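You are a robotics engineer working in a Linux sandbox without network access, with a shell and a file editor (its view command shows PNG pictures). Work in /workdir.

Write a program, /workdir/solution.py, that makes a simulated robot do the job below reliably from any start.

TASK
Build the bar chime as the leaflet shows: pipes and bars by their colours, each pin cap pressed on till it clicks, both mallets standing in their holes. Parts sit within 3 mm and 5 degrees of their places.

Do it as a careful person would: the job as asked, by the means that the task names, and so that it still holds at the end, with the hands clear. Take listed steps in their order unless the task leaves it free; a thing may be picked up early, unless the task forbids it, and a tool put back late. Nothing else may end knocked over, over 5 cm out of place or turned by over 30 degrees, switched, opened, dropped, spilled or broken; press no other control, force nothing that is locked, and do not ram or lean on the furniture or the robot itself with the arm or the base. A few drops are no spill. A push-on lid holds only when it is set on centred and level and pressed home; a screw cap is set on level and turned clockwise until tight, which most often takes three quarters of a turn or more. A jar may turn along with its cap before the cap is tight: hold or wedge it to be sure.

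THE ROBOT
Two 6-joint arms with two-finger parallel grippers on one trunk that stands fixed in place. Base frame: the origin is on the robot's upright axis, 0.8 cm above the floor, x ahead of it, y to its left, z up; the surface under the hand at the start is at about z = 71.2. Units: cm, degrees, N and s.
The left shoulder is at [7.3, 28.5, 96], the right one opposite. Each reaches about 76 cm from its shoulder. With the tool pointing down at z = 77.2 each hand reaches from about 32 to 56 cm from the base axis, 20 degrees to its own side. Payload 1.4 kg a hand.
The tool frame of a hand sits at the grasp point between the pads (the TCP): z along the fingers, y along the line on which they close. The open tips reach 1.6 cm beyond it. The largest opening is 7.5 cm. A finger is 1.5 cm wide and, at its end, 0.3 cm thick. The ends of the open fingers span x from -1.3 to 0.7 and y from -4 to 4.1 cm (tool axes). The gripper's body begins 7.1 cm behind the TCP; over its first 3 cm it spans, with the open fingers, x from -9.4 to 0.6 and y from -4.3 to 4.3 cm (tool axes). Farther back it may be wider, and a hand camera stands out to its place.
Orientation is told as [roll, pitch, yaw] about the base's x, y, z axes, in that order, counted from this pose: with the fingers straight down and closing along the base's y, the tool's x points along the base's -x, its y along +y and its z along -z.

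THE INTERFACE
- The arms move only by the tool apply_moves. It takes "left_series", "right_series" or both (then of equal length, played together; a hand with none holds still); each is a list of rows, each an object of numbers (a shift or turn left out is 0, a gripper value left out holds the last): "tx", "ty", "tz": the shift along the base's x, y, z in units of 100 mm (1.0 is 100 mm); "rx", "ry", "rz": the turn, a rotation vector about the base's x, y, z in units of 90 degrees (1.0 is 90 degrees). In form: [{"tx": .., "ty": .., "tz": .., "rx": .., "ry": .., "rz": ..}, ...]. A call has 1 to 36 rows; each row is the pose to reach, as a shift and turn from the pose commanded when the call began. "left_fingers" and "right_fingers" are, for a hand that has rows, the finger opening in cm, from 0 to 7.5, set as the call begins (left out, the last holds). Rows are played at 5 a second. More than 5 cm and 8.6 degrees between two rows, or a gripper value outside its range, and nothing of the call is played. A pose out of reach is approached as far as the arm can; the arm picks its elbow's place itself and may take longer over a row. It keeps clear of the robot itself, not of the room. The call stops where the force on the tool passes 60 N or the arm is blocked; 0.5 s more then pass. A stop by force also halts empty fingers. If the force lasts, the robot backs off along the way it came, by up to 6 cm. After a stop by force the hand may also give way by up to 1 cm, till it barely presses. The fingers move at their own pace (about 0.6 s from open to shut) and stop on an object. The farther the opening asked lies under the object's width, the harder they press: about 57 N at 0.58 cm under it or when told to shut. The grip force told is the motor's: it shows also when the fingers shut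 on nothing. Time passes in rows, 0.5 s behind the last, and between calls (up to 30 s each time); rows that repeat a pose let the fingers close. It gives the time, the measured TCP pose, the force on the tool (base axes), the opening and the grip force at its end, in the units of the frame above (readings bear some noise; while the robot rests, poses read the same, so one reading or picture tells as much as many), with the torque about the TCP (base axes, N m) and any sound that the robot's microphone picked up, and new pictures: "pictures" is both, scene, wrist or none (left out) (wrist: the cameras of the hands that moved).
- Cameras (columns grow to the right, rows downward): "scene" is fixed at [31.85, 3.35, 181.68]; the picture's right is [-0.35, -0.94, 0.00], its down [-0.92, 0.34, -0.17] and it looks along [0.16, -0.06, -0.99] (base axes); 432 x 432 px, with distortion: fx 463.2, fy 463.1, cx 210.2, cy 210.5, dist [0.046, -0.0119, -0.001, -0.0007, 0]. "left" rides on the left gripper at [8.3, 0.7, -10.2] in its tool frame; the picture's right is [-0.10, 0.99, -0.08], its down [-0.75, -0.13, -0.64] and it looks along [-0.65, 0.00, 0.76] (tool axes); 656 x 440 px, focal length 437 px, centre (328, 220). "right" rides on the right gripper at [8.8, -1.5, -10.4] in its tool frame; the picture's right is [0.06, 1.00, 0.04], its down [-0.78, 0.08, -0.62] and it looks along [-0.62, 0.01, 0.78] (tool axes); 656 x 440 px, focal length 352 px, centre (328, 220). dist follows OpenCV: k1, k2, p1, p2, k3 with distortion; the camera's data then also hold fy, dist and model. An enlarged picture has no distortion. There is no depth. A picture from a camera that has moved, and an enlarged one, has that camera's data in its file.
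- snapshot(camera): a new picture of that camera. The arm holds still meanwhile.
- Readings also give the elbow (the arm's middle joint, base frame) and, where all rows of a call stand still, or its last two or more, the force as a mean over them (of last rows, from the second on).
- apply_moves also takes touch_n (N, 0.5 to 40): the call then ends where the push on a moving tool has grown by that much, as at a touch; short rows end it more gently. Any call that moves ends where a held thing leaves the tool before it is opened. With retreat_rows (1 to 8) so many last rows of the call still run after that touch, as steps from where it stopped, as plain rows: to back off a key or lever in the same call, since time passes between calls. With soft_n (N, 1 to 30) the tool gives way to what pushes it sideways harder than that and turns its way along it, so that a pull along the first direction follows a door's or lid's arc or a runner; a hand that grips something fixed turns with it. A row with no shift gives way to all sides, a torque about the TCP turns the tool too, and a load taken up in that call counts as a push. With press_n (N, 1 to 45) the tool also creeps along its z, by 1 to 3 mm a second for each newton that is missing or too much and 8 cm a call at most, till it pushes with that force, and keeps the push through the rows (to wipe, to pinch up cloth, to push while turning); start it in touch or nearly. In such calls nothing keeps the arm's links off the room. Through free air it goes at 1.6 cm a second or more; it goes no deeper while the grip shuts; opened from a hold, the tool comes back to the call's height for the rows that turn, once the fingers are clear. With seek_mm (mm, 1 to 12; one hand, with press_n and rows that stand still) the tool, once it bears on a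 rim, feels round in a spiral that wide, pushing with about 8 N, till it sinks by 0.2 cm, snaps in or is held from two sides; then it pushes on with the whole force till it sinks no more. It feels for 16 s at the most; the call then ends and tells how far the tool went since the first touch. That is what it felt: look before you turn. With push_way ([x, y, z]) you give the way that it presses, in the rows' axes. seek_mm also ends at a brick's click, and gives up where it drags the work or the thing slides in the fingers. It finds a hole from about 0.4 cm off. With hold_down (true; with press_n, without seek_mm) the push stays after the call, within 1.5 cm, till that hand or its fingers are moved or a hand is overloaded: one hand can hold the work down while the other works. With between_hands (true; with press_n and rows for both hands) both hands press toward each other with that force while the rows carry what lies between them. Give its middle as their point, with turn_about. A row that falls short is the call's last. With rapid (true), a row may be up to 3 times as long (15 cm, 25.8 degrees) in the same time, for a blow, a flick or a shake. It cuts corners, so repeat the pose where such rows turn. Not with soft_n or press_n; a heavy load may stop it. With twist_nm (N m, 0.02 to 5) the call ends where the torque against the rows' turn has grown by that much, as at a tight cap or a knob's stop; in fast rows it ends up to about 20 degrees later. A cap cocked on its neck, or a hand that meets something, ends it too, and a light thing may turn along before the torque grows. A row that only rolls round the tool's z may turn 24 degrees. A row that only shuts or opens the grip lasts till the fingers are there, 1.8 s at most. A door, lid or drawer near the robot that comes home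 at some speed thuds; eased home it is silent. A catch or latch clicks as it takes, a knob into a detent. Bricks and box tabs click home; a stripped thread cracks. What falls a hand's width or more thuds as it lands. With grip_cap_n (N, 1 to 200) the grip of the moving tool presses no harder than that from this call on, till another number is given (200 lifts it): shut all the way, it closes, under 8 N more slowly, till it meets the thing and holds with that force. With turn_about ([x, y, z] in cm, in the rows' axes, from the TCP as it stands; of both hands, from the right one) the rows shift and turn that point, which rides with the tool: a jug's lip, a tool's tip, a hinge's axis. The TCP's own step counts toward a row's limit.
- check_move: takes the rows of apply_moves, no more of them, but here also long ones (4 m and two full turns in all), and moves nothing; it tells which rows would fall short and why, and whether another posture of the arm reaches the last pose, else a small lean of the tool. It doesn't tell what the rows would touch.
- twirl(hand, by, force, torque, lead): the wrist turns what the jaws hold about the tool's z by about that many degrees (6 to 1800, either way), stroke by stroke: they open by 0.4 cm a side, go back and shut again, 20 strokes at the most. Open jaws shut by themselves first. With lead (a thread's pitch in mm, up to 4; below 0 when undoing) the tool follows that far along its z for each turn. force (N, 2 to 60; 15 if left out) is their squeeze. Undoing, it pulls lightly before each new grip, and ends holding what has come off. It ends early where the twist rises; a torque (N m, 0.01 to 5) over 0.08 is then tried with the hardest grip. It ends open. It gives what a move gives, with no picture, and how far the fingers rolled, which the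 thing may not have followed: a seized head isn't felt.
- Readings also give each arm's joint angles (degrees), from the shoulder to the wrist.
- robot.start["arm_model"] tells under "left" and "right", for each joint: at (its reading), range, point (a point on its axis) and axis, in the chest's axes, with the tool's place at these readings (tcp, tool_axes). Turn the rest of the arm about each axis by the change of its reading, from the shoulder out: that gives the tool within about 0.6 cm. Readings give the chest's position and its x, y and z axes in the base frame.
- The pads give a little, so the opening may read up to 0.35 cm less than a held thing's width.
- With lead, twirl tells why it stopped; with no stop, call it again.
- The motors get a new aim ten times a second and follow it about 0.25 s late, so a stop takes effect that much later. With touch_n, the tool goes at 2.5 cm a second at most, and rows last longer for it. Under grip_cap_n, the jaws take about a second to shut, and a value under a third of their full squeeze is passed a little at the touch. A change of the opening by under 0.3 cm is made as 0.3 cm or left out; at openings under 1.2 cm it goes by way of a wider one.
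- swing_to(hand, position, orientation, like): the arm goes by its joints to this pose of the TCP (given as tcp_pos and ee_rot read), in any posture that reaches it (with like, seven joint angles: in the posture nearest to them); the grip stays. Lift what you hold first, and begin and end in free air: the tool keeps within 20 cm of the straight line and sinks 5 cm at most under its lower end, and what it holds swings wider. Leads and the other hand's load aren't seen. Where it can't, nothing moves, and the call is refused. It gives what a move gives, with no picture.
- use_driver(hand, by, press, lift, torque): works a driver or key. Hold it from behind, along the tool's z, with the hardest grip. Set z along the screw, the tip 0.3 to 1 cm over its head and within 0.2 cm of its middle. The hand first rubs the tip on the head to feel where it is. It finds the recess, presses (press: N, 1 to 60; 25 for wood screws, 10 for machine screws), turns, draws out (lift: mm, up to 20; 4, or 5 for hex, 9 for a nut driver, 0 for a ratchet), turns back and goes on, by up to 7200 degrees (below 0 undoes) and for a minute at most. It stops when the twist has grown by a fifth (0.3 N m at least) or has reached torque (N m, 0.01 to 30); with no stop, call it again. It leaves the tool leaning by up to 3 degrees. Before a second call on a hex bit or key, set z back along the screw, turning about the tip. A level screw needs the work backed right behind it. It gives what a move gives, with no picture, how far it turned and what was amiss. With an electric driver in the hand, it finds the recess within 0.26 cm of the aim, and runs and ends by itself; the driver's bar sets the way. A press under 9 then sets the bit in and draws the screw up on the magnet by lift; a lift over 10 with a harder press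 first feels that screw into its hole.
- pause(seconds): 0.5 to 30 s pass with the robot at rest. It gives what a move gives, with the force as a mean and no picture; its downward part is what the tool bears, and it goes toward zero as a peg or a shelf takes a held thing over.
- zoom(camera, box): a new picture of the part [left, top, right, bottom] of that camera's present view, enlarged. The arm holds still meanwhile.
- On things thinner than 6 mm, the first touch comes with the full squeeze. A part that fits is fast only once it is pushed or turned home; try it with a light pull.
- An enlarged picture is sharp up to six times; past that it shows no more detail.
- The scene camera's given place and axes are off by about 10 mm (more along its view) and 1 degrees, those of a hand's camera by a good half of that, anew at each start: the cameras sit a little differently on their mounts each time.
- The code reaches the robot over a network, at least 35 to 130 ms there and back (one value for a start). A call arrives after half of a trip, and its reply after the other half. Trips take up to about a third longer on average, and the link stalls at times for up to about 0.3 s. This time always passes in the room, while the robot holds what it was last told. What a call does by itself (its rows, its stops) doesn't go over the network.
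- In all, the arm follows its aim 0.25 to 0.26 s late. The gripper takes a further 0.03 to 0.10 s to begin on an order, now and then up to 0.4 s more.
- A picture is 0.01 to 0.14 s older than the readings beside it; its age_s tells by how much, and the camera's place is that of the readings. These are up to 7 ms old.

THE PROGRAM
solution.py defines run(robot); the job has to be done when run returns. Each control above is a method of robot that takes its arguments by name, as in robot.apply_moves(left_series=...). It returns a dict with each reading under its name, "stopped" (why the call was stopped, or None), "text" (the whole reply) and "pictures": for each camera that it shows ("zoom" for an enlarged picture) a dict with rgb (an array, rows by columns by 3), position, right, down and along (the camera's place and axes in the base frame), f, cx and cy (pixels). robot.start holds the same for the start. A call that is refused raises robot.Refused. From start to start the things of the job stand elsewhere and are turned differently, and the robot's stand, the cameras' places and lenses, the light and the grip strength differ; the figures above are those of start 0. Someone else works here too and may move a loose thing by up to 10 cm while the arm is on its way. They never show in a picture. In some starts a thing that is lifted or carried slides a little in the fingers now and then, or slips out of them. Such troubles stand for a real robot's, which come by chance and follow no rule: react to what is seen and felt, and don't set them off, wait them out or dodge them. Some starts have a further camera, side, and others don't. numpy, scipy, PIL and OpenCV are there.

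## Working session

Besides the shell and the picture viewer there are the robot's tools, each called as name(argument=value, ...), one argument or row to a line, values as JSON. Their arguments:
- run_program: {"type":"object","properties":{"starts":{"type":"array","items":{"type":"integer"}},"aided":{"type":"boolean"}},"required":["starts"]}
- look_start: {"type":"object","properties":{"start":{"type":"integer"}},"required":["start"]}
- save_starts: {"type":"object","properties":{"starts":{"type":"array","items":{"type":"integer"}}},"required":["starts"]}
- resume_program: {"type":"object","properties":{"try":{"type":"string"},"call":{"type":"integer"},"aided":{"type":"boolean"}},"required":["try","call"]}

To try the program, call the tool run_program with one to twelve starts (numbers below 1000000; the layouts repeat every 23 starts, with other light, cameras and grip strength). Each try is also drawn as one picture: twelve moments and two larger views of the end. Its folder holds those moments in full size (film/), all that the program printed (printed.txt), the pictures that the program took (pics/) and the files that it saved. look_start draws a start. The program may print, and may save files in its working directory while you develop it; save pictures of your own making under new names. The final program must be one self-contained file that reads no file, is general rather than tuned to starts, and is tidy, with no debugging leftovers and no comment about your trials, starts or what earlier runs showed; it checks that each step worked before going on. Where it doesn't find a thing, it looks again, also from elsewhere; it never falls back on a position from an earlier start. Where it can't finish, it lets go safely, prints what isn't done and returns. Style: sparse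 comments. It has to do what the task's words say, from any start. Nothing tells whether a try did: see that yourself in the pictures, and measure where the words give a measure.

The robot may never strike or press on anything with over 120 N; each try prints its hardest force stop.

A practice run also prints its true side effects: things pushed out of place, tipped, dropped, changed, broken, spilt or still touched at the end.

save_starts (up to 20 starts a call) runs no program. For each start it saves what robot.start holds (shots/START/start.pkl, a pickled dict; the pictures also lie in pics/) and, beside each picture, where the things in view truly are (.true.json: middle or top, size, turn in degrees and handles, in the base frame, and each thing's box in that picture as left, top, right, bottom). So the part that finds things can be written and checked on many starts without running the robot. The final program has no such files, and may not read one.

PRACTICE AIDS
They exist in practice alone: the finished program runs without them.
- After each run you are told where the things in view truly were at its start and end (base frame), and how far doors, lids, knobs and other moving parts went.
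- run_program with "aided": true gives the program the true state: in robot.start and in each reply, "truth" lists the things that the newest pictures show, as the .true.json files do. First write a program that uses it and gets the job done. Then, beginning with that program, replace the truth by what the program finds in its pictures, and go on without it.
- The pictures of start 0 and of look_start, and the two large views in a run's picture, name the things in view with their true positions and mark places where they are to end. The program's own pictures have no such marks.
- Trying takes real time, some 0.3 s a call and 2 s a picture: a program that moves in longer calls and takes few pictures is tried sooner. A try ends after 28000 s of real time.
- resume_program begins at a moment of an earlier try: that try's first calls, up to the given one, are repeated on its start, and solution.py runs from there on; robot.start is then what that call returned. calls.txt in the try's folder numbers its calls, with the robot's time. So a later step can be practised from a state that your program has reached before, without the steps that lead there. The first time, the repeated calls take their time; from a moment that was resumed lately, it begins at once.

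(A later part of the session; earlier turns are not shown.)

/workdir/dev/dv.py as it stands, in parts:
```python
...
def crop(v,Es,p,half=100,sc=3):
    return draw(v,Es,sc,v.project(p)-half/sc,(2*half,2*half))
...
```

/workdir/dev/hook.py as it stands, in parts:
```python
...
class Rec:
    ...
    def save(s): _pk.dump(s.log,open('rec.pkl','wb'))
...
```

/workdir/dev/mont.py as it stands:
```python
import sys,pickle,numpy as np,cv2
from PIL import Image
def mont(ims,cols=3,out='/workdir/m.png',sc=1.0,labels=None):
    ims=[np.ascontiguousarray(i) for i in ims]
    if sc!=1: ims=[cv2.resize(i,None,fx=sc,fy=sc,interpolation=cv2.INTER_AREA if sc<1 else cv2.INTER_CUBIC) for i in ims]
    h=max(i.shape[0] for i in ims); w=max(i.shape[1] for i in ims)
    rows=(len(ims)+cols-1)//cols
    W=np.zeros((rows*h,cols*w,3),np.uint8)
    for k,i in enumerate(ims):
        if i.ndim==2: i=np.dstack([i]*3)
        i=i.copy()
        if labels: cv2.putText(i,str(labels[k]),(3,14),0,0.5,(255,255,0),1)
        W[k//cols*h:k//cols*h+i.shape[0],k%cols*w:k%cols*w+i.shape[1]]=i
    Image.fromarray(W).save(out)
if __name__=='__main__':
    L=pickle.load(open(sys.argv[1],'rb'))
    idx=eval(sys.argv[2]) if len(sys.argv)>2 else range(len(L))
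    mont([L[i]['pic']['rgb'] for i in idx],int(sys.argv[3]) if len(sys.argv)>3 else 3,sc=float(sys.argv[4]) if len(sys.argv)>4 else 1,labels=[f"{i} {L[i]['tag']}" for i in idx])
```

```bash
cd /workdir; cat src/2_kit.py src/4_bench.py
```

```text
# ---------------------------------------------------------------- the kit (cm, at scale 1)

COLOURS = ("red", "orange", "yellow", "green", "blue", "purple")
PAINT = ((200, 54, 40), (235, 112, 45), (230, 200, 55), (60, 150, 70), (55, 80, 180), (122, 60, 180))
BAR_PAINT = ((195, 42, 32), (205, 108, 22), (234, 223, 62), (49, 137, 66), (53, 101, 230), (174, 86, 225))
VIVID = (0.45, 0.52, 0.38, 0.3, 0.22, 0.2)
WOOD, BROWN, STEEL, FELT = (225, 180, 135), (165, 85, 65), (150, 150, 155), (105, 130, 110)
WHITE, SHADE, BLACK = (235, 230, 230), (45, 40, 35), (30, 30, 30)

FRAME_SIZE = (12.96, 29.32, 7.79)
WALL, PITCH, PAD_TOP, NEAR_PIN, FAR_PIN = 2.283, 4.1, 1.476, 1.83, 1.24
PIN_X = (5.259, 4.968, 4.680, 4.316, 4.054, 3.736)
MALLET_HOLE, CAP_GAP = (4.935, 13.535), 0.15
MAT, RAIL, STAND = 1.33, 0.89, 2.87
STANDS = ((-0.96, -23.84), (-0.96, -32.41))
PIPE_HEIGHTS = (7.33, 6.47, 5.71, 4.76, 4.18, 3.43)
BAR_LENGTHS = (19.03, 18.01, 16.95, 15.61, 14.67, 13.52)
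ROUGH_DECK_Z = 80.6  # table, mat and frame; the hands' cameras measure it
CELL = 0.125


def frame_solids(s):
    """The frame about the middle of its deck: x towards the mallet holes, y towards red."""
    width, length, height = np.array(FRAME_SIZE) * s
    solids = [Box(0, 0, width, length - 2 * WALL * s, -0.74 * s, 0, WOOD)]
    for side in (1, -1):
        solids.append(Box(0, side * (length - WALL * s) / 2, width, WALL * s, -height, 0, BROWN))
        solids.append(Round(MALLET_HOLE[0] * s, side * MALLET_HOLE[1] * s, 0.435 * s, -0.01, 0.005, SHADE))
    for i, paint in enumerate(PAINT):
        y, top = (2.5 - i) * PITCH * s, PAD_TOP * s
        solids.append(Round(0, y, 1.2 * s, -0.01, 0.005, SHADE))
        for x, pin in ((-PIN_X[i] * s, NEAR_PIN * s), (PIN_X[i] * s, FAR_PIN * s)):
            solids += [Box(x, y, 1.1 * s, 2.44 * s, 0, 1.319 * s, BROWN),
                       Box(x, y, 1.1 * s, 2.44 * s, 1.319 * s, top, paint),
                       Round(x, y, 0.227 * s, top, top + pin - 0.12 * s, STEEL)]
    return solids


def board_solids(s):
    """The mat that holds the frame, with its cleats, rails and stands, in the frame's axes."""
    z = -FRAME_SIZE[2] * s
    strips = [(x, 28.44, 0.9, 20.96, RAIL) for x in (-8.57, -18.11)]
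    for side in (1, -1):
        strips += [(-16.68, side * 4.77, 9.08, 0.9, RAIL), (side * 7.01, 0, 0.89, 23.43, 0.71),
                   (0, side * 15.23, 8.98, 0.89, 0.71)]
    return ([Box(-7.66 * s, 0, 30.52 * s, 81.95 * s, z - MAT * s, z, FELT)]
            + [Box(x * s, y * s, a * s, b * s, z, z + h * s, WOOD) for x, y, a, b, h in strips]
            + [Round(x * s, y * s, 1.29 * s, z, z + STAND * s, WOOD) for x, y in STANDS])


def room_solids(s):
    """The table, and the space kept free for the leaflet and the side walls, in the frame's axes."""
    z = -(FRAME_SIZE[2] + MAT) * s
    return ([Box(0, 0, 200, 300, z - 20, z, BACKDROP, False), Box(35, 0, 30, 70, z, z + 45, WHITE, False)]
            + [Box(0, y, 300, 40, z, z + 100, BACKDROP, False) for y in (-81, 81)])


def find_frame(view):
    """The frame's rough pose: a drawing of it from above is matched against the flattened picture."""
    cell = 0.3
    xs, ys = np.meshgrid(np.arange(-24, 25) * cell, np.arange(-51, 52) * cell, indexing="ij")
    above = View(dict(rgb=np.zeros((1, 1, 3)), position=(0, 0, 500), right=(1, 0, 0), down=(0, -1, 0),
                      along=(0, 0, -1), f=500, cx=0, cy=0))
    drawn = [Body(frame_solids(1) + [Box(0, 0, 40, 40, -9, -8, FELT)], pose())]
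    pattern = cast(above, above.project(np.c_[xs.ravel(), ys.ravel(), 0 * xs.ravel()]), drawn)[2]

    def tints(rgb):
        light = np.log(cv2.GaussianBlur(rgb.astype(np.float32), (0, 0), 0.8) + DIM)
        return light - 0.6 * light.mean(2, keepdims=True)

    pattern = tints(pattern.reshape(xs.shape + (3,)))
    steps = np.arange(-190, 191) * cell
    grid = np.stack(np.meshgrid(steps, steps, [0], indexing="ij"), -1)[:, :, 0]
    tries = []
    for yaw in range(-180, 180, 4):
        T = pose((50, 5, ROUGH_DECK_Z), turn((0, 0, yaw)))
        score = cv2.matchTemplate(tints(view.sample(view.project(carry(T, grid)))), pattern, cv2.TM_CCOEFF_NORMED)
        i, j = np.unravel_index(score.argmax(), score.shape)
        tries.append((score[i, j], T @ pose(grid[i + 24, j + 51])))
    return max(tries, key=lambda t: t[0])


def beads(bottom, top, radius):
    """Spheres (x, y, z, radius) along the z axis."""
    return [(0, 0, z, radius) for z in np.linspace(bottom, top, int((top - bottom) / 0.8) + 2)]


class Part(Body):
    """A loose part about the point by which it is gripped; its z is up when it sits in its place.

    width: between the fingers; length: from the origin down to its lower end; bite: how far beyond the TCP
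    the origin is held; seat: its place in the frame's axes; entry: how far it sinks from the first touch to there;
    rests: the ways it can lie, each with the origin's height, so many usual ones first; spins: the turns about z
    that change nothing; play: how far it may be off when it is let go in its place.
    """

    is_round = True
    spins = range(0, 360, 15)
    shifts = (0,)
    tilts = (-45, -35, -25, -12, 0, 10, 18, 25, 32, 39, 45, 52, 60, 70, 90, 125, 140)
    colour = None
    drop = 0.0
    reach = 0.9
    usual = 1
    half_hidden = (0,)

    def __init__(self, name, solids, spheres):
        super().__init__(solids)
        self.name, self.spheres, self.done = name, np.array(spheres), False
        self.foot, self.play = -UP * self.length, hinged(loose(0.3, 3), UP * self.length)
        choices = list(itertools.product(self.tilts, self.shifts, self.bites))
        self.grips = np.array([pose((shift, 0, 0), facing(0, tilt)) @ pose((0, 0, -bite))
                               for tilt, shift, bite in choices])
        self.grip_costs = np.array([min(abs(tilt - 15) / 32, 1.8) ** 2 + max(abs(shift) / 6, 1.8 * abs(shift) - 5.7)
                                    + 8 * (bite - self.bites[0]) for tilt, shift, bite in choices])

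    def mouths(self):
        """Where along the frame's x the part meets its hole or pins, and how far it sinks there."""
        return [(0, self.entry)]

    def spun_like(self, T):
        """The present pose, turned about its axis to be nearest to T."""
        return min((spun(self.T, angle) for angle in self.spins), key=lambda S: np.linalg.norm(offset(S, T)[3:]))

    def variants(self):
        """The poses that look like the present one from afar."""
        return [self.T]


def lying(lean, height, step):
    return [(turn((0, 0, yaw)) @ turn((0, lean, 0)), height) for yaw in range(0, 360, step)]


class Pipe(Part):
    bites = (0.8,)
    drop = 0.6

    def __init__(self, i, s):
        half, self.length, self.width = 0.55 * s, (PIPE_HEIGHTS[i] - 0.55) * s, 2.76 * s
        solids = [Round(0, 0, 1.14 * s, -self.length, -half, (95, 100, 95)),
                  Round(0, 0, 1.39 * s, -half, half, PAINT[i]),
                  Round(0, 0, 1.145 * s, half - 0.005, half + 0.005, WHITE),
                  Round(0, 0, s, half - 0.01, half + 0.01, (80, 80, 85))]
        solids[0].gleam = 1.1
        super().__init__(COLOURS[i] + " pipe", solids, beads(1.1 - self.length, -0.5, 1.4 * s))
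        self.colour, self.paint, self.entry = i, PAINT[i], self.length - half
        self.seat = pose((0, (2.5 - i) * PITCH * s, half))
        self.rests = [(np.eye(3), self.length), (turn((180, 0, 0)), half)] + lying(90 - 14 / self.entry, 1.42 * s, 15)
        self.set_downs = self.rests[:1] + self.rests[2::4]

    def variants(self):
        return [nudged(self.T, [0, 0, 0, 0, 0, yaw]) for yaw in range(0, 360, 15 if abs(self.T[2, 2]) < 0.5 else 360)]


class Bar(Part):
    bites = (1.1, 1.35)
    reach = 2.5
    usual = 45
    half_hidden = (0, -4.5, 4.5)
    is_round = False
    spins = (0, 180)
    tilts = (-38, -25, -12, 0, 10, 18, 25, 32, 39)

    def __init__(self, i, s):
        self.length, self.width, self.span = 0.38 * s, 2.465 * s, BAR_LENGTHS[i] * s
        self.shifts = [0] + [side * x for x in (2, 3.5, 0.33 * self.span, self.span / 2 - 0.8) for side in (-1, 1)]
        solids = [Box(0, 0, self.span, self.width, -self.length, self.length, BAR_PAINT[i])]
        solids += [Round(x * PIN_X[i] * s, 0, 0.36 * s, self.length - 0.005, self.length + 0.005, SHADE)
                   for x in (1, -1)]
        spheres = [(x * (self.span / 2 - 0.3), y * s, 0, self.length)
                   for x in np.linspace(-1, 1, 19) for y in (-0.9, 0, 0.9)]
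        super().__init__(COLOURS[i] + " bar", solids, spheres)
        self.colour, self.paint, self.entry = i, BAR_PAINT[i], NEAR_PIN * s
        self.seat = pose((0, (2.5 - i) * PITCH * s, PAD_TOP * s + self.length))
        flat = lying(0, self.length, 4)[:self.usual]
        self.rests = flat + [(R @ turn((90, 0, 0)), self.width / 2) for R, _ in flat]
        self.set_downs = flat[::9]
        self.pins = np.array([(-PIN_X[i], NEAR_PIN), (PIN_X[i], FAR_PIN)]) * s

    def mouths(self):
        return self.pins

    def variants(self):
        return [raised(self.T, z) @ pose(R=turn((0, lean, 0))) for z in (-0.8, -0.4, 0, 0.3) for lean in (0, -6, 6)]


class Cap(Part):
    bites = (1.15, 1.4)
    pushed = 0

    def __init__(self, s):
        self.length, self.width = 0.9 * s, 1.335 * s
        solids = [Round(0, 0, 0.668 * s, -self.length, 0.21 * s, WHITE),
                  Round(0, 0, 0.668 * s, 0.21 * s, 0.435 * s, WHITE, 0.482 * s),
                  Round(0, 0, 0.33 * s, -self.length - 0.005, -self.length + 0.005, WHITE)]
        super().__init__("pin cap", solids, [(0, 0, -0.23 * s, 0.7 * s)])
        self.seat, self.entry = None, (NEAR_PIN - 0.76 - CAP_GAP) * s
        self.rests = [(np.eye(3), self.length), (turn((180, 0, 0)), 0.435 * s)] + lying(90, 0.668 * s, 10)
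        self.set_downs = self.rests[:1] + self.rests[2::6]

    def variants(self):
        x, y, z = carry(self.T, self.spheres[0, :3])
        return [pose((x, y, z - self.width / 2 + height), R) for R, height in self.rests]


class Mallet(Part):
    bites = (0.5, 0.85)
    tilts = (-25, -12, 0, 10, 20, 30, 40, 50, 60, 70, 80, 90)

    def __init__(self, s):
        self.length, self.width = 16.1 * s, 2.17 * s
        solids = [Round(0, 0, 0.37 * s, -self.length, -1.02 * s, (215, 160, 105)), Ball(0, 1.08 * s, BLACK)]
        super().__init__("mallet", solids, beads(0.4 - self.length, -1, 0.45 * s) + [(0, 0, 0, 1.08 * s)])
        self.seat, self.entry = None, STAND * s
        self.play = hinged(loose((0.06, 0.06, 0.3), 3), UP * (self.length - self.entry / 2))
        self.rests = lying(87.5, 1.08 * s, 4)
        self.set_downs = self.rests[::15]

    def leans(self, upright):
        """The ways it may lean in a socket."""
        foot = pose((0, 0, -self.length))
        return [upright @ foot @ pose(R=turn((x, y, 0))) @ inv(foot)
                for x in np.linspace(-3, 3, 5) for y in np.linspace(-3, 3, 5)]


# ---------------------------------------------------------------- what lies where

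def hinged(spread, lever):
    """A pose covariance given about a pivot, moved to the point that lies at lever from it."""
    A = np.eye(6)
    A[:3, 3:] = np.radians(np.cross(np.eye(3), lever)).T
    return A @ spread @ A.T


class Bench:
    """The frame, its surroundings and the parts, as far as they have been seen."""

    def __init__(self, T, s):
        self.T, self.s = T, s
        self.frame, self.board, self.room = (Body(f(s), T) for f in (frame_solids, board_solids, room_solids))
        self.plate, self.trunk = Body([Box(0, 0, 34, 86, 77, 83, BLACK)], pose()), Body(trunk_solids(), pose())
        self.deck_z, self.mat_z = T[2, 3], T[2, 3] - FRAME_SIZE[2] * s
        self.pipes, self.bars = [Pipe(i, s) for i in range(6)], [Bar(i, s) for i in range(6)]
        self.caps, self.mallets = [Cap(s) for _ in range(6)], [Mallet(s) for _ in range(2)]
        self.parts = self.pipes + self.bars + self.caps + self.mallets
        cap, mallet = self.caps[0], self.mallets[0]
        self.pins = [bar.seat @ pose((bar.pins[0, 0], 0, bar.length + CAP_GAP * s + cap.length)) for bar in self.bars]
        self.holes = [pose((MALLET_HOLE[0] * s, side * MALLET_HOLE[1] * s, mallet.length - mallet.entry))
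                      for side in (1, -1)]
        self.stands = [pose((x * s, y * s, mallet.length - FRAME_SIZE[2] * s)) for x, y in STANDS]
        self.misses = []
        self.unseen = [Body([Box(-14, 0, 46, 90, -9, 1, FELT, False), Box(-1, -28, 5, 15, -9, 10.5, FELT, False)], T)]

    def next_part(self):
        """The part whose turn it is by the leaflet, with its seat set; None when all are in place."""
        for part in self.pipes + self.bars:
            if not part.done:
                return part
        for kind, seats in ((self.caps, self.pins), (self.mallets, self.holes)):
            left = [part for part in kind if not part.done]
            if left:
                seat = next(s for s in seats if not any(p.done and p.seat is s for p in kind))
                part = min((p for p in left if p.T is not None), default=left[0], key=lambda p: (
                    self.times_missed(p, p.T), p.seat is not seat, np.hypot(*offset(p.T, self.T @ seat)[:2])))
                part.seat = seat
                return part
        return None

    def forget(self):
        """Drops what is known of the loose parts."""
        self.unseen = []
        for part in self.parts:
            if not part.done and not self.on_pin(part):
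                part.T, part.seat = None, None if part.colour is None else part.seat

    def shift(self, step):
        """Follows a shift of the board with all that is fitted to it."""
        motion = nudged(self.T, step) @ inv(self.T)
        for body in [self, self.frame, self.board] + [part for part in self.parts if part.done]:
            body.T = motion @ body.T

    def seats(self, part):
        """The poses in which such a part can sit in the frame."""
        return self.T @ {Cap: self.pins, Mallet: self.holes}.get(type(part), [part.seat])

    def mouth(self, part):
        """Where the part's foot enters its hole or meets its pins."""
        return carry(self.T @ part.seat, part.foot) + UP * part.entry

    def at_seat(self, part, point):
        return np.linalg.norm(self.seats(part)[:, :3, 3] - point, axis=1).min() < 0.6

    def on_pin(self, part):
        """Whether the part is a cap that stands on the pin that it is meant for."""
        known = isinstance(part, Cap) and part.T is not None and part.seat is not None
        return known and max(self.off_seat(part)[:2]) < 0.6

    def off_seat(self, part):
        """How far the part's middle is beside and above its place (cm), and how far it leans (degrees)."""
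        shift = (part.T - self.T @ part.seat) @ [0, 0, (part.low[2] + part.high[2]) / 2, 1]
        return np.hypot(*shift[:2]), shift[2], np.linalg.norm(swing(part.T[:3, 2], UP))

    def area(self):
        """Points all over the part of the table where things may lie."""
        return carry(self.T, [(x, y, -8) for x in range(-34, 15, 2) for y in range(-48, 49, 2)])
< truncated lines 308-310 >
            p for p in self.parts if p.T is not None and p is not but]

    def gaps(self, centres, radii, but=None, most=2.0):
        """For sets of spheres, the least gap to each body."""
        bodies = self.bodies(but) + [self.trunk] + self.unseen
        return np.stack([body.gaps(centres, radii, most).min(-1) for body in bodies], -1)

    def lift_off(self, part):
        """The shifts by which a part leaves its place: straight up, but first out from under the robot's base plate."""
        centres = carry(part.T, part.spheres[:, :3])
        if standing_mallet(part) or part.T[2, 3] > self.deck_z:
            return [UP * max(part.entry + 1.5, RISE)]
        if isinstance(part, Bar):
            shifts = np.outer(np.arange(0, 14, 0.5), part.T[:3, 0] * [1, 1, 0] * np.sign(part.T[0, 0]))
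            beside = centres * [1, 1, 0] + self.plate.solids[0].middle + shifts[:, None]
            out = shifts[np.argmax(self.plate.gaps(beside, part.spheres[:, 3], 2.2).min(1))]
            if out.any():
                return [UP * 0.5, out + UP * 0.7, out + UP * RISE]
        return [UP * RISE]

    def off_mat(self, points):
        """How far points lie outside the mat's outline; below 0 inside."""
        mat = self.board.solids[0]
        return (np.abs(carry(inv(self.T), points) - mat.middle) - mat.half)[..., :2].max(-1)

    def resting(self, view, part, pixel, rests):
        """The poses in which a part whose origin shows at this pixel may lie."""
        fitted = [self.frame] + [bar for bar in self.bars if bar.done]
        under = view.T[2, 3] + view.rays(pixel)[2] * cast(view, pixel[None], fitted)[0][0]
        poses = [T for T in self.seats(part) if np.linalg.norm(view.on_level(pixel, T[2, 3]) - T[:3, 3]) < 0.6]
        for R, height in rests:
            if under > self.deck_z - 0.1:
                levels = [under, self.deck_z + 2.5] if isinstance(part, Bar) else [under]
            elif self.off_mat(view.on_level(pixel, self.mat_z + height)) > 0.3:
                levels = [self.mat_z - MAT * self.s]
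            else:
                levels = [self.mat_z + RAIL * self.s * isinstance(part, Bar)]
            poses += [pose(view.on_level(pixel, level + height), R) @ pose((x, 0, 0))
                      for level in levels for x in part.half_hidden]
        return poses

    def doubt(self, view, part):
        """How far a resting part may be from its guessed pose; only a close view tells its height and lean."""
        if np.linalg.norm(view.T[:3, 3] - part.T[:3, 3]) < 24:
            if isinstance(part, (Bar, Mallet)):
                return loose(0.5, (4 if part.is_round else 1, 4, 4), part.T)
            return loose((0.5, 0.5, 0.15), (0.5, 0.5, 10))
        if standing_mallet(part):
            return hinged(loose(0.15, 3), part.T[:3, 2] * part.length)
        return loose((0.5, 0.5, 0.02), (0.1, 0.1, 10))

    def best_fit(self, view, part, guesses, reach, hands):
        """Fits the likeliest of some guessed poses, each within reach (cm); gives how well it fits and the pose."""
        known, others, ranked, fits = part.T, self.bodies(part) + hands, [], [(0, None)]
        for part.T in guesses:
            scale = view.scale(part.T[:3, 3])
            edges = Edges(view, part, hands, spacing=3, limit=100)
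            shift, score = edges.best_shift(reach * scale, 1 + int(max(reach, 0.6) * scale / 16))
            ranked.append((score + 0.1 * abs(part.T[2, 2]), view.shifted(part.T, shift)))
        for _, part.T in sorted(ranked, key=lambda r: -r[0])[:8]:
            edge_sets = refine([Unknown([part], self.doubt(view, part))],
                               lambda: [Edges(view, part, others, spacing=3, limit=400)], (8, 5, 3, 2))
            share, count = support(edge_sets)
            if isinstance(part, Bar):  # only the ends and holes tell the bars apart
                share = (share + edge_sets[0].support(2.5, abs(edge_sets[0].tangents[:, 0]) < 0.7)) / 2
            if isinstance(part, Pipe):  # the edges of a shiny tube are faint
                share = (share + paint_match(view, part, others)) / 2
            if count > (20 if standing_mallet(part) else 60) and (known is not None or self.plausible(part, part.T)):
                fits.append((share, part.T))
                if share > 0.95:
                    break
        part.T = known
        return max(fits, key=lambda f: f[0])

    def fit_cap(self, view, cap, hands):
        """As best_fit, for a close view of a cap, which may be as grey as the table."""
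        known, others, ranked, fits = cap.T, self.bodies(cap) + hands, [], [(0, None)]
        field = grain(view.rgb, 0.006)
        view.rgb, view.gain = cv2.GaussianBlur(view.rgb, (0, 0), 0.8), 3.0

        def merit(length):
            return length / 5 + 0.1 * (cap.T[:3, 2] @ known[:3, 2] > 0.9)

        for cap.T in cap.variants():
            shift, length = Edges(view, cap, hands, spacing=3, limit=150).best_run(field, 55)
            ranked.append((merit(length), view.shifted(cap.T, shift)))
        for _, cap.T in sorted(ranked, key=lambda r: -r[0])[:8]:
            refine([Unknown([cap], self.doubt(view, cap))], lambda: [Edges(view, cap, others, spacing=3)], (4, 3, 3, 2))
            if self.plausible(cap, cap.T):
                fits.append((merit(Edges(view, cap, hands, spacing=2).best_run(field, 0)[1]), cap.T))
        cap.T = known
        return max(fits, key=lambda f: f[0])

    def plausible(self, part, T):
        """Whether the part at T stays out of all else."""
        spheres = part.spheres[-5:] if isinstance(part, Mallet) else part.spheres
        centres, radii = carry(T, spheres[:, :3]), spheres[:, 3]
        ignored = [self.room, self.frame] if self.at_seat(part, T[:3, 3]) else [self.room]
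        return all(body.gaps(centres, radii, 0).min() > (-0.9 if body is self.board else -0.6)
                   for body in self.bodies(part) if body not in ignored)

    def hue_errors(self, view, part, T, hands):
        """How far (radians) the picture's hue is from each of the six paints, where the part's own should show."""
        pixels, painted = paint_cover(view, part, T, self.bodies(part) + hands)
        tint = view.tint_at(pixels[painted]) if painted.any() else 0
        paints, least = (PAINT, 0.4) if isinstance(part, Pipe) else (BAR_PAINT, 0.7)
        return hue_gap(tint, paints) + np.pi * (abs(tint) < least * VIVID[part.colour])

    def search(self, view, hands):
        """Looks for the parts whose places aren't known: in sockets and seats, lying as usual, then in any way."""
        xs, ys = np.meshgrid(np.arange(-36, 21, CELL), np.arange(-56, 56, CELL), indexing="ij")
        pixels = view.project(carry(self.T, np.stack([xs, ys, np.full_like(xs, self.mat_z + 1 - self.deck_z)], -1)))
        flat, some = view.sample(pixels), pixels[::12, ::12].reshape(-1, 2)
        table = some[view.inside(some) & (cast(view, some, self.bodies() + hands)[1] == id(self.room.solids[0]))]
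        if len(table) > 30:
            view.tint = chroma(np.median(view.sample(table), axis=0))
        tints = (chroma(flat) - view.tint) * view.inside(pixels)

        def painted_spots(kind):
            spots = np.vstack([pixels[patches(tints, part)] for part in kind])
            again = np.triu(cdist(spots, spots) < 5, 1).any(0)
            return [spot for spot in spots[~again] if self.known_paint(view, spot, 0.4) < 0.1]

        for socket in self.stands + self.holes:
            for mallet in missing(self.mallets)[:1]:
                share, T = self.best_fit(view, mallet, mallet.leans(self.T @ socket), 0.2, hands)
                mallet.T = T if share > 0.6 and dark(view, view.project(T[:3, 3])) else None
        for part in missing([part for part in self.pipes + self.bars if not part.done][:1]):
            share, T = self.best_fit(view, part, self.seats(part), 0.2, hands)
            part.T = T if share > 0.6 and self.hue_errors(view, part, T, hands)[part.colour] < 0.35 else None
        self.assign(view, self.bars, painted_spots(self.bars), hands, as_usual=True)
        collars = [spot for spot in pixels[rings(flat, 1.25, 0.78)] if self.known_paint(view, spot, 1.35) < 0.4]
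        self.assign(view, self.pipes, collars, hands, as_usual=True)
        for kind in (self.bars, self.pipes):
            self.assign(view, kind, painted_spots(kind), hands)
        heads = [spot for spot in pixels[rings(flat, 1.08, 0.7)] if dark(view, spot)]
        self.assign(view, self.mallets, heads, hands)
        poses = [T for spot in pixels[rings(flat, 0.68, 0.45)] for T in self.caps_at(view, spot, hands)]
        for T in sorted(poses, key=lambda T: self.times_missed(self.caps[0], T)):
            for cap in missing(self.caps)[:1]:
                cap.T = T if self.plausible(cap, T) and self.times_missed(cap, T) < 2 else None

    def surroundings(self, view, pixel, radius, hands):
        """The pixel and a ring round it (cm), and what the known things put there."""
        turns = np.arange(8) * np.pi / 4
        ring = np.c_[np.cos(turns), np.sin(turns)] * radius * view.scale(view.on_level(pixel, self.mat_z))
        pixels = np.vstack([pixel, pixel + ring])
        return pixels, *cast(view, pixels, self.bodies() + hands)

    def known_paint(self, view, pixel, radius):
        """The share of a ring round this pixel in which known things account for its colour."""
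        pixels, _, _, drawn = self.surroundings(view, pixel, radius, [])
        return np.mean((hue_gap(view.tint_at(pixels), drawn) < 0.55) & (abs(chroma(drawn)) > 0.45))

    def caps_at(self, view, pixel, hands):
        """A cap's pose, if the round spot at this pixel is white and stands free on a known surface."""
        pixels, depths, owners, _ = self.surroundings(view, pixel, 0.9, hands)
        grounds = [id(body.solids[0]) for body in [self.room, self.board, self.frame] + self.bars]
        on_pin = self.at_seat(self.caps[0], view.on_level(pixel, self.deck_z + self.pins[0][2, 3]))
        stands = on_pin or owners[0] in grounds
        face = 0.45 * pixel + 0.55 * pixels
        middle, rim, ground = (np.median(view.sample(some).mean(1)) for some in (face[:1], face[1:], pixels[1:]))
        if (stands and view.inside(pixels).all() and np.sum(abs(depths - depths[0]) > 3.5) < 3
                and abs(view.tint_at(0.6 * pixel + 0.4 * pixels)) < 0.16 and not dark(view, face[:2])
                and max(middle, rim) > (1.2 if owners[0] == grounds[1] else 0.85) * ground):
            bore_up = int(middle < 0.85 * rim)
            return self.resting(view, self.caps[0], pixel, [self.caps[0].rests[bore_up]])[:1]
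        return []

    def times_missed(self, part, T):
        return sum(name == part.name and np.linalg.norm(point - T[:3, 3]) < 1.2 for name, point in self.misses)

    def assign(self, view, kind, spots, hands, as_usual=False):
        """Gives the missing parts of one kind the poses at these pixels that fit best, all taken together."""
        parts, places, fits = missing(kind), [], {}
        merits = np.zeros((len(parts), len(parts) * len(spots)))
        for (row, part), spot in itertools.product(enumerate(parts), spots):
            if isinstance(part, Bar) and hue_gap(view.tint_at(spot), part.paint) > 0.6:
                continue
            guesses = self.resting(view, part, spot, part.rests[:part.usual if as_usual else None])
            share, T = self.best_fit(view, part, guesses, part.reach, hands)
            least = 0.45 if as_usual or isinstance(part, Bar) else 0.58
            if share < least or self.times_missed(part, T) > (0 if as_usual else 1):
                continue
            error = 0 if part.colour is None else self.hue_errors(view, part, T, hands)[part.colour]
            merit = (share - 2 * error ** 2) / (1 + self.times_missed(part, T))
            places.append(T[:2, 3])
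            column = (cdist(places, places[-1:]) < 1.5).argmax()
            if error < 0.5 and merit > merits[row, column]:
                merits[row, column], fits[row, column] = merit, T
        for cell in sorted(zip(*linear_sum_assignment(merits, maximize=True)), key=lambda cell: -merits[cell]):
            if cell in fits and self.plausible(parts[cell[0]], fits[cell]):
                parts[cell[0]].T = fits[cell]


def dark(view, pixels):
    return view.sample(np.atleast_2d(pixels)).max() < 0.55 * np.median(view.rgb[::20, ::20])


def standing_mallet(part):
    return isinstance(part, Mallet) and part.T[2, 2] > 0.9


def missing(parts):
    return [part for part in parts if part.T is None]


def paint_cover(view, part, T, others):
    """Pixels round a part at T where no known thing has much the same paint, and which should show its own."""
    solid = next(s for s in part.solids if tuple(s.colour) == part.paint)
    alike = [id(s) for body in others for s in body.solids
             if tuple(s.colour) in PAINT + BAR_PAINT and hue_gap(chroma(s.colour), part.paint) < 0.7]
    box = view.project(carry(T, solid.corners + 0.5 * unit(solid.corners)))
    pixels = np.stack(np.meshgrid(*np.linspace(box.min(0), box.max(0), 32).T), -1).reshape(-1, 2)
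    pixels = pixels[view.inside(pixels) & ~np.isin(cast(view, pixels, others)[1], alike)]
    return pixels, cast(view, pixels, [Body(part.solids, T)] + others)[1] == id(solid)


def paint_match(view, part, others):
    """The correlation between where the part's paint should show and where it does."""
    pixels, painted = paint_cover(view, part, part.T, others)
    if painted.all() or not painted.any():
        return 0.0
    amount = (chroma(view.sample(pixels)) / chroma(part.paint)).real
    return unit(amount - amount.mean()) @ unit(painted - painted.mean())


def patches(tints, part):
    """The cells of a flattened picture at the middles of the largest patches of the part's paint."""
    mask = (hue_gap(tints, part.paint) < 0.45) & (abs(tints) > VIVID[part.colour])
    _, _, stats, middles = cv2.connectedComponentsWithStats(
        cv2.morphologyEx(mask.astype(np.uint8), cv2.MORPH_CLOSE, np.ones((5, 5))))
    area, extent = stats[1:, 4] * CELL ** 2, stats[1:, 2:4].max(1) * CELL
    area = area * (area > 8 if isinstance(part, Bar) else extent < 6)
    chosen = [k for k in np.argsort(-area)[:7] if area[k] > 0.4]
    return tuple(middles[1:][chosen, ::-1].astype(int).T)


def rings(flat, radius, least):
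    """The cells of a flattened picture round which the edges run in a circle, the roundest first."""
    field = grain(flat, 0.02)
    steps = np.arange(-14, 15) * CELL
    around = steps + 1j * steps[:, None]
    ring = abs(abs(around) - radius) < 0.2
    kernel = ring * np.exp(2j * np.angle(around)) / ring.sum()
    roundness = cv2.filter2D(field.real, -1, kernel.real) + cv2.filter2D(field.imag, -1, kernel.imag)
    peaks = (roundness == cv2.dilate(roundness, np.ones((13, 13)))) & (roundness > least)
    return tuple(np.argwhere(peaks)[np.argsort(-roundness[peaks])].T)
```

```bash
cd /workdir; cd dev; cat ../src/*.py > lib.py; cat b2.py; cat dv.py; ls ../runs/045_start146 | grep -v "^o[0-9]\|^si_\|^st_" | tr '\n' ' '
```

```text
from dv import *
d=sys.argv[1]; ims=[]
for n in sys.argv[2:]:
    J,S=load(d,f'lo_{n}'); B=J.bench; p=B.parts[S['part']]; a=J.arms[S['arm']]; T0=p.T; V=[]
    o=J.look; J.look=lambda *k:(V.append(o(*k)),V[-1])[1]
    try: J.locate(a,p)
    except Trouble as t: print(t)
    E=Edges(V[0],p,B.bodies()+J.hands()); E.match(2); print(n,p.name,T0[:3,3],'->',p.T[:3,3],rotvec(p.T),'%.2f'%E.support(),'mat',B.mat_z)
    im=draw(V[0],[E]); ims.append(cv2.resize(im,(656,440)))
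Image.fromarray(np.vstack([np.hstack(ims[i:i+2]) for i in range(0,len(ims),2)])).save('/workdir/m.png')
from lib import *
import lib,pickle,time,json,sys
from mont import mont
np.set_printoptions(precision=2,suppress=True,linewidth=190)
def draw(v,Es,sc=1,corner=(0,0),size=None):
    corner=np.array(corner,float); size=tuple(int(x) for x in (v.size*sc if size is None else size))
    im=np.clip(cv2.warpAffine(v.rgb,np.c_[np.eye(2)*sc,-corner*sc],size,flags=cv2.INTER_CUBIC),0,255).astype(np.uint8)
    for E in Es:
        if E.view is not v: continue
        if not hasattr(E,'weight'): E.match(2)
        ok=(E.weight>.25)&(np.abs(E.errors())<1.5)
        for p,o in zip(E.pixels(),ok):
            cv2.circle(im,tuple(int(x) for x in np.round((p-corner)*sc*16)),10,(0,255,255) if o else (255,0,255),-1,cv2.LINE_AA,4)
    return im
def crop(v,Es,p,half=100,sc=3):
    return draw(v,Es,sc,v.project(p)-half/sc,(2*half,2*half))
from PIL import Image
import glob
import functools
@functools.cache
def files(d):
    L=pickle.load(open(d+'/rec.pkl','rb')); P=[(k,c) for k,l in enumerate(L) for c in sorted(l[2]['pictures'])]
    return dict(zip(P,sorted(glob.glob(d+'/pics/*.png'),key=lambda f:(int(f.split('/')[-1].split('_')[0]),f))))
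class Replay:
    class Refused(Exception): pass
    def __init__(s,d):
        s.d=d; s.log=pickle.load(open(d+'/rec.pkl','rb')); s.k=0; s.start=s.get()
    def get(s):
        r=dict(s.log[s.k][2]); r['pictures']={c:{**p,'rgb':np.array(Image.open(files(s.d)[s.k,c]).convert('RGB'))} for c,p in r['pictures'].items()}; s.k+=1; return r
    def __getattr__(s,name):
        def f(**kw):
            if name=='apply_moves':
                if s.k<len(s.log) and s.log[s.k][0]==name: return s.get()
                return next(l[2] for l in s.log[s.k-1::-1] if 'left_tcp_pos' in l[2])
            while s.log[s.k][0]=='apply_moves': print('skip',s.k); s.k+=1
            return s.get()
        return f
class Fake:
    """Ideal arms, no pictures."""
    class Refused(Exception): pass
    def __init__(s,i): s.start=pickle.load(open(f'/workdir/shots/{i}/start.pkl','rb')); s.rows=0
def fake_play(a,reads,fingers=None,**o):
    for A,B in zip([a.aim]+reads,reads):
        d=offset(B,A); assert np.linalg.norm(d[:3])<5 and np.linalg.norm(d[3:])<8.6,d
    a.robot.rows+=len(reads); a.aim=a.read=reads[-1]; a.width=fingers or a.width
def truth(i):
    t=json.load(open(f'/workdir/shots/{i}/pics/000_scene.true.json')); return t['things'] if isinstance(t,dict) and 'things' in t else t
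def true_job(i):
    O=pickle.load(open('/workdir/dev/cal7.pkl','rb'))[i]
    J=Job(Fake(i))
    for a in J.arms: a.fold()
    J.set_bench(O['F'],O['s']); B=J.bench; B.unseen=[]; ms=list(B.mallets); cs=list(B.caps)
    for t in truth(i):
        n=t['name']; m=np.array(t['centre'],float)
        if 'pipe' in n: p=B.pipes[COLOURS.index(n.split()[0])]; p.T=pose((*m[:2],B.mat_z+p.length))
        elif 'bar' in n: p=B.bars[COLOURS.index(n.split()[0])]; p.T=pose((*m[:2],B.mat_z+RAIL*B.s+p.length),turn((0,0,t['yaw']+90)))
        elif 'mallet' in n: p=ms.pop(); p.T=pose((*m[:2],B.mat_z+p.length))
        elif 'cap' in n: p=cs.pop(); p.T=pose((*m[:2],B.mat_z+p.length-MAT*B.s*(B.off_mat(m)>0)))
    for p,xy in zip(cs,((-27,-28),(-28,-36),(-26.5,-33),(-26.5,-40))): p.T=pose(carry(B.T,(*xy,-9.12*B.s+p.length)))
    for p,s in zip(sorted(B.caps,key=lambda p:-p.T[1,3])+sorted(B.mallets,key=lambda p:-p.T[1,3]),B.pins+B.holes): p.seat=s
    return J
import re,functools,os
@functools.cache
def rec(d): return pickle.load(open(f'/workdir/runs/{d}/rec.pkl','rb'))
def pic(d,k):
    (c,p),=rec(d)[k][2]['pictures'].items(); return View({**p,'rgb':np.array(Image.open(files('/workdir/runs/'+d)[k,c]).convert('RGB'))})
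def surveys(d): return [int(x) for x in re.findall(r'^SURVEY (\d+)',open(f'/workdir/runs/{d}/log.txt').read(),re.M)]
def numbered(d,kind): return sorted(int(f.split('_')[-1][:-4]) for f in glob.glob(f'/workdir/runs/{d}/{kind}_*.pkl'))
def load(d,name):
    """Job in a saved state, replaying pictures from there."""
    S=pickle.load(open(f'/workdir/runs/{d}/{name}.pkl','rb')); R=Replay('/workdir/runs/'+d); R.k=S.get('k',S['call']+1)
    if 'arm_model' not in R.start or 'left' not in R.start['pictures']: R.start=pickle.load(open(sorted(glob.glob('/workdir/runs/*_'+d.split('_')[1]+'/start.pkl'))[0],'rb'))
    J=Job(R); J.set_bench(S['F'],S['s']); J.scene=S['scene']; J.bench.unseen=[]
    for p,v in zip(J.bench.parts,S['parts']): p.T,p.done,p.seat=v
    last=next(l[2] for l in R.log[R.k-1::-1] if 'left_tcp_pos' in l[2])
    for i,(a,v) in enumerate(zip(J.arms,S['arms'])):
        a.bias,a.mount,a.aim,a.hold,k=v; a.bias=np.r_[a.bias,0][:7]; a.load=None if k is None else J.bench.parts[k]; a.note(last)
        if 'reads' in S: a.read,a.width=S['reads'][i]
    return J,S
def mosaic(d,n):
    J,S=load(d,f'st_{n}'); k=n
    while not(rec(d)[k][0]=='snapshot' and rec(d)[k][1]['camera']=='scene'): k-=1
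    e=k+1
    while e<=n and rec(d)[e][0]=='zoom' and rec(d)[e][1]['camera']=='scene': e+=1
    v=pic(d,k); v.sharpen([pic(d,j) for j in range(k+1,e)]); v.T=J.scene
    return J,v
def flat(v,B,Es=(),cell=.09,xr=(-37,11),yr=(-52,46),z=None):
    xs,ys=np.meshgrid(np.arange(xr[1],xr[0],-cell),np.arange(yr[1],yr[0],-cell),indexing='ij'); z=B.mat_z+1 if z is None else z
    im=np.clip(v.sample(v.project(carry(B.T,np.stack([xs,ys,0*xs+z-B.deck_z],-1)))),0,255).astype(np.uint8)
    for E in Es:
        if not len(E.points): continue
        P=carry(inv(B.T),v.on_level(E.pixels(),z))
        for p in P: cv2.circle(im,(int((yr[1]-p[1])/cell*16),int((xr[1]-p[0])/cell*16)),6,(255,0,255),-1,cv2.LINE_AA,4)
    return im
def mosaics(pat='*'):
    for f in sorted(glob.glob(f'/workdir/dev/ms/{pat}.pkl')):
        D,F,s,done=pickle.load(open(f,'rb')); v=View.__new__(View); v.__dict__=D; v.gain=1.; v.rgb=v.rgb.astype(np.float32); B=Bench(F,s); B.unseen=[]
        for k,T in done.items(): B.parts[k].T=T; B.parts[k].done=True
        yield f.split('/')[-1][:-4],v,B
def los(sel=lambda tag,k:True):
    for tag,D,S,H in pickle.load(open('/workdir/dev/los.pkl','rb')):
        if not sel(tag,S['part']): continue
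        v=View.__new__(View); v.__dict__=D; v.gain=1.; v.rgb=v.rgb.astype(np.float32); B=Bench(S['F'],S['s']); B.unseen=[]
        for p,x in zip(B.parts,S['parts']): p.T,p.done,p.seat=x
        yield tag,v,B,B.parts[S['part']],[Body(hand_solids(w),T) for T,w in H]
calls.txt film film.png lo_105.pkl lo_127.pkl lo_151.pkl lo_173.pkl lo_207.pkl lo_229.pkl lo_251.pkl lo_273.pkl lo_296.pkl lo_318.pkl lo_351.pkl lo_355.pkl lo_372.pkl lo_376.pkl lo_413.pkl lo_434.pkl lo_438.pkl lo_461.pkl lo_482.pkl lo_523.pkl lo_564.pkl lo_59.pkl lo_593.pkl lo_597.pkl lo_601.pkl lo_633.pkl lo_692.pkl lo_81.pkl log.txt pics printed.txt rec.pkl solution.py start.pkl 
```

```bash
cd /workdir/dev; python b2.py 045_start146 351 355 372 376 434 438 593 597 && python -c "
from PIL import Image
im=Image.open('/workdir/m.png'); w,h=im.size
a=im.crop((0,0,w,h//2)); b=im.crop((0,h//2,w,h)); o=Image.new('RGB',(2*w,h//2)); o.paste(a,(0,0)); o.paste(b,(w,0)); o.resize((1750,int(h//2*1750/(2*w)))).save('/workdir/m.png')"
```

```text
351 pin cap [30.18 -4.33 71.74] -> [29.77 -4.63 71.32] [-107.06   34.74  106.35] 0.72 mat 72.184616770393
355 pin cap [29.77 -4.63 71.32] -> [29.93 -3.71 71.59] [-105.96   34.92  106.63] 0.83 mat 72.184616770393
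372 pin cap [30.08 -4.72 71.74] -> [29.83 -4.89 71.95] [-106.04   35.78  105.67] 0.77 mat 72.184616770393
376 pin cap [29.83 -4.89 71.95] -> [29.8  -4.09 71.75] [-105.14   35.62  106.11] 0.88 mat 72.184616770393
434 pin cap [ 36.49 -14.44  73.12] -> [ 36.7  -14.53  73.27] [-0.01 90.25  0.01] 0.86 mat 72.184616770393
438 pin cap [ 36.7  -14.53  73.27] -> [ 36.49 -14.24  72.96] [-0.07 89.8   0.09] 0.78 mat 72.184616770393
593 pin cap [51.22  0.13 83.62] -> [51.6   0.16 83.  ] [-179.9     0.      0.06] 0.71 mat 72.18461677039302
597 pin cap [51.6   0.16 83.  ] -> [51.71  0.48 83.9 ] [ 0.01  0.22 -0.  ] 0.88 mat 72.18461677039302
```

View /workdir/m.png

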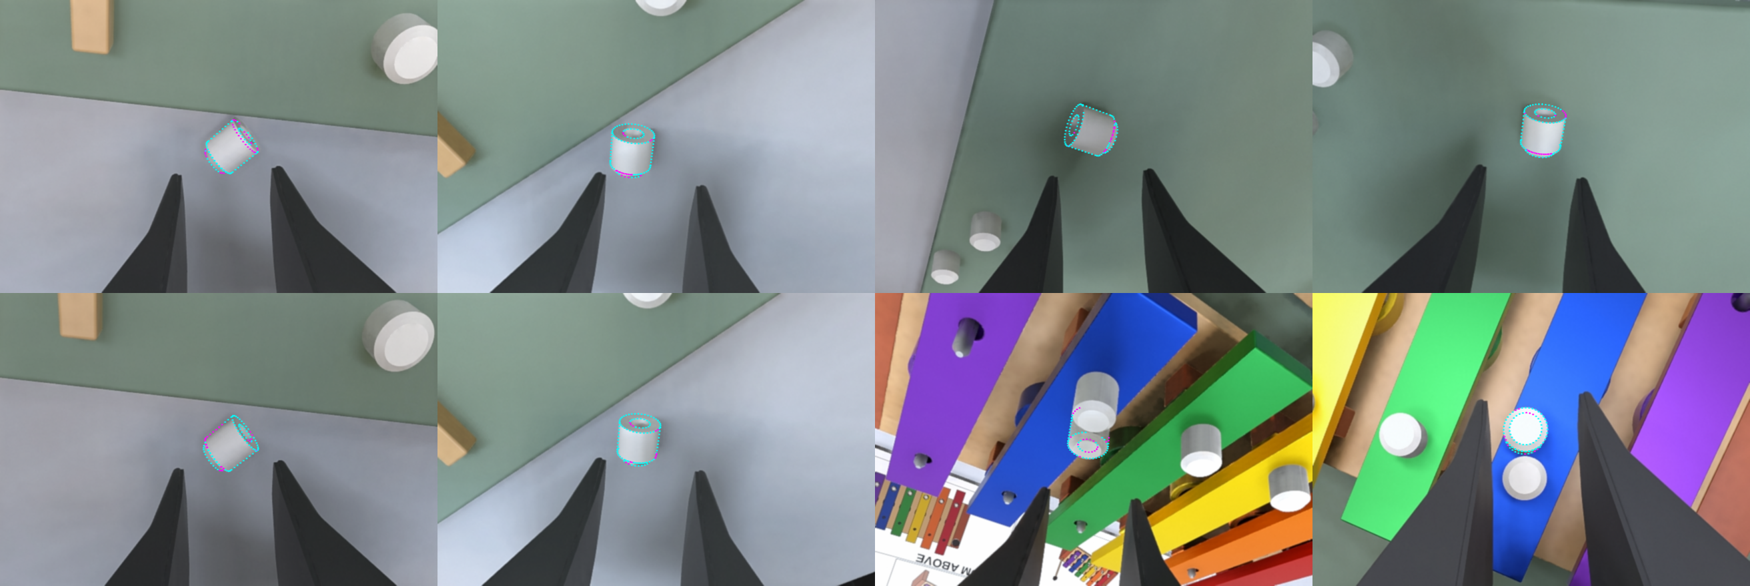

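```bash
cd /workdir/runs/045_start146; python -c "
from PIL import Image
ns=[391,394,472,494,498,534,538,541]
ims=[Image.open(f'o{n}.jpg') for n in ns]; w,h=ims[0].size
o=Image.new('RGB',(2*w,4*h))
for i,im in enumerate(ims): o.paste(im,((i%2)*w,(i//2)*h))
o.resize((1900,int(4*h*1900/(2*w)))).save('/workdir/m.png')"
```

```text
(no output)
```

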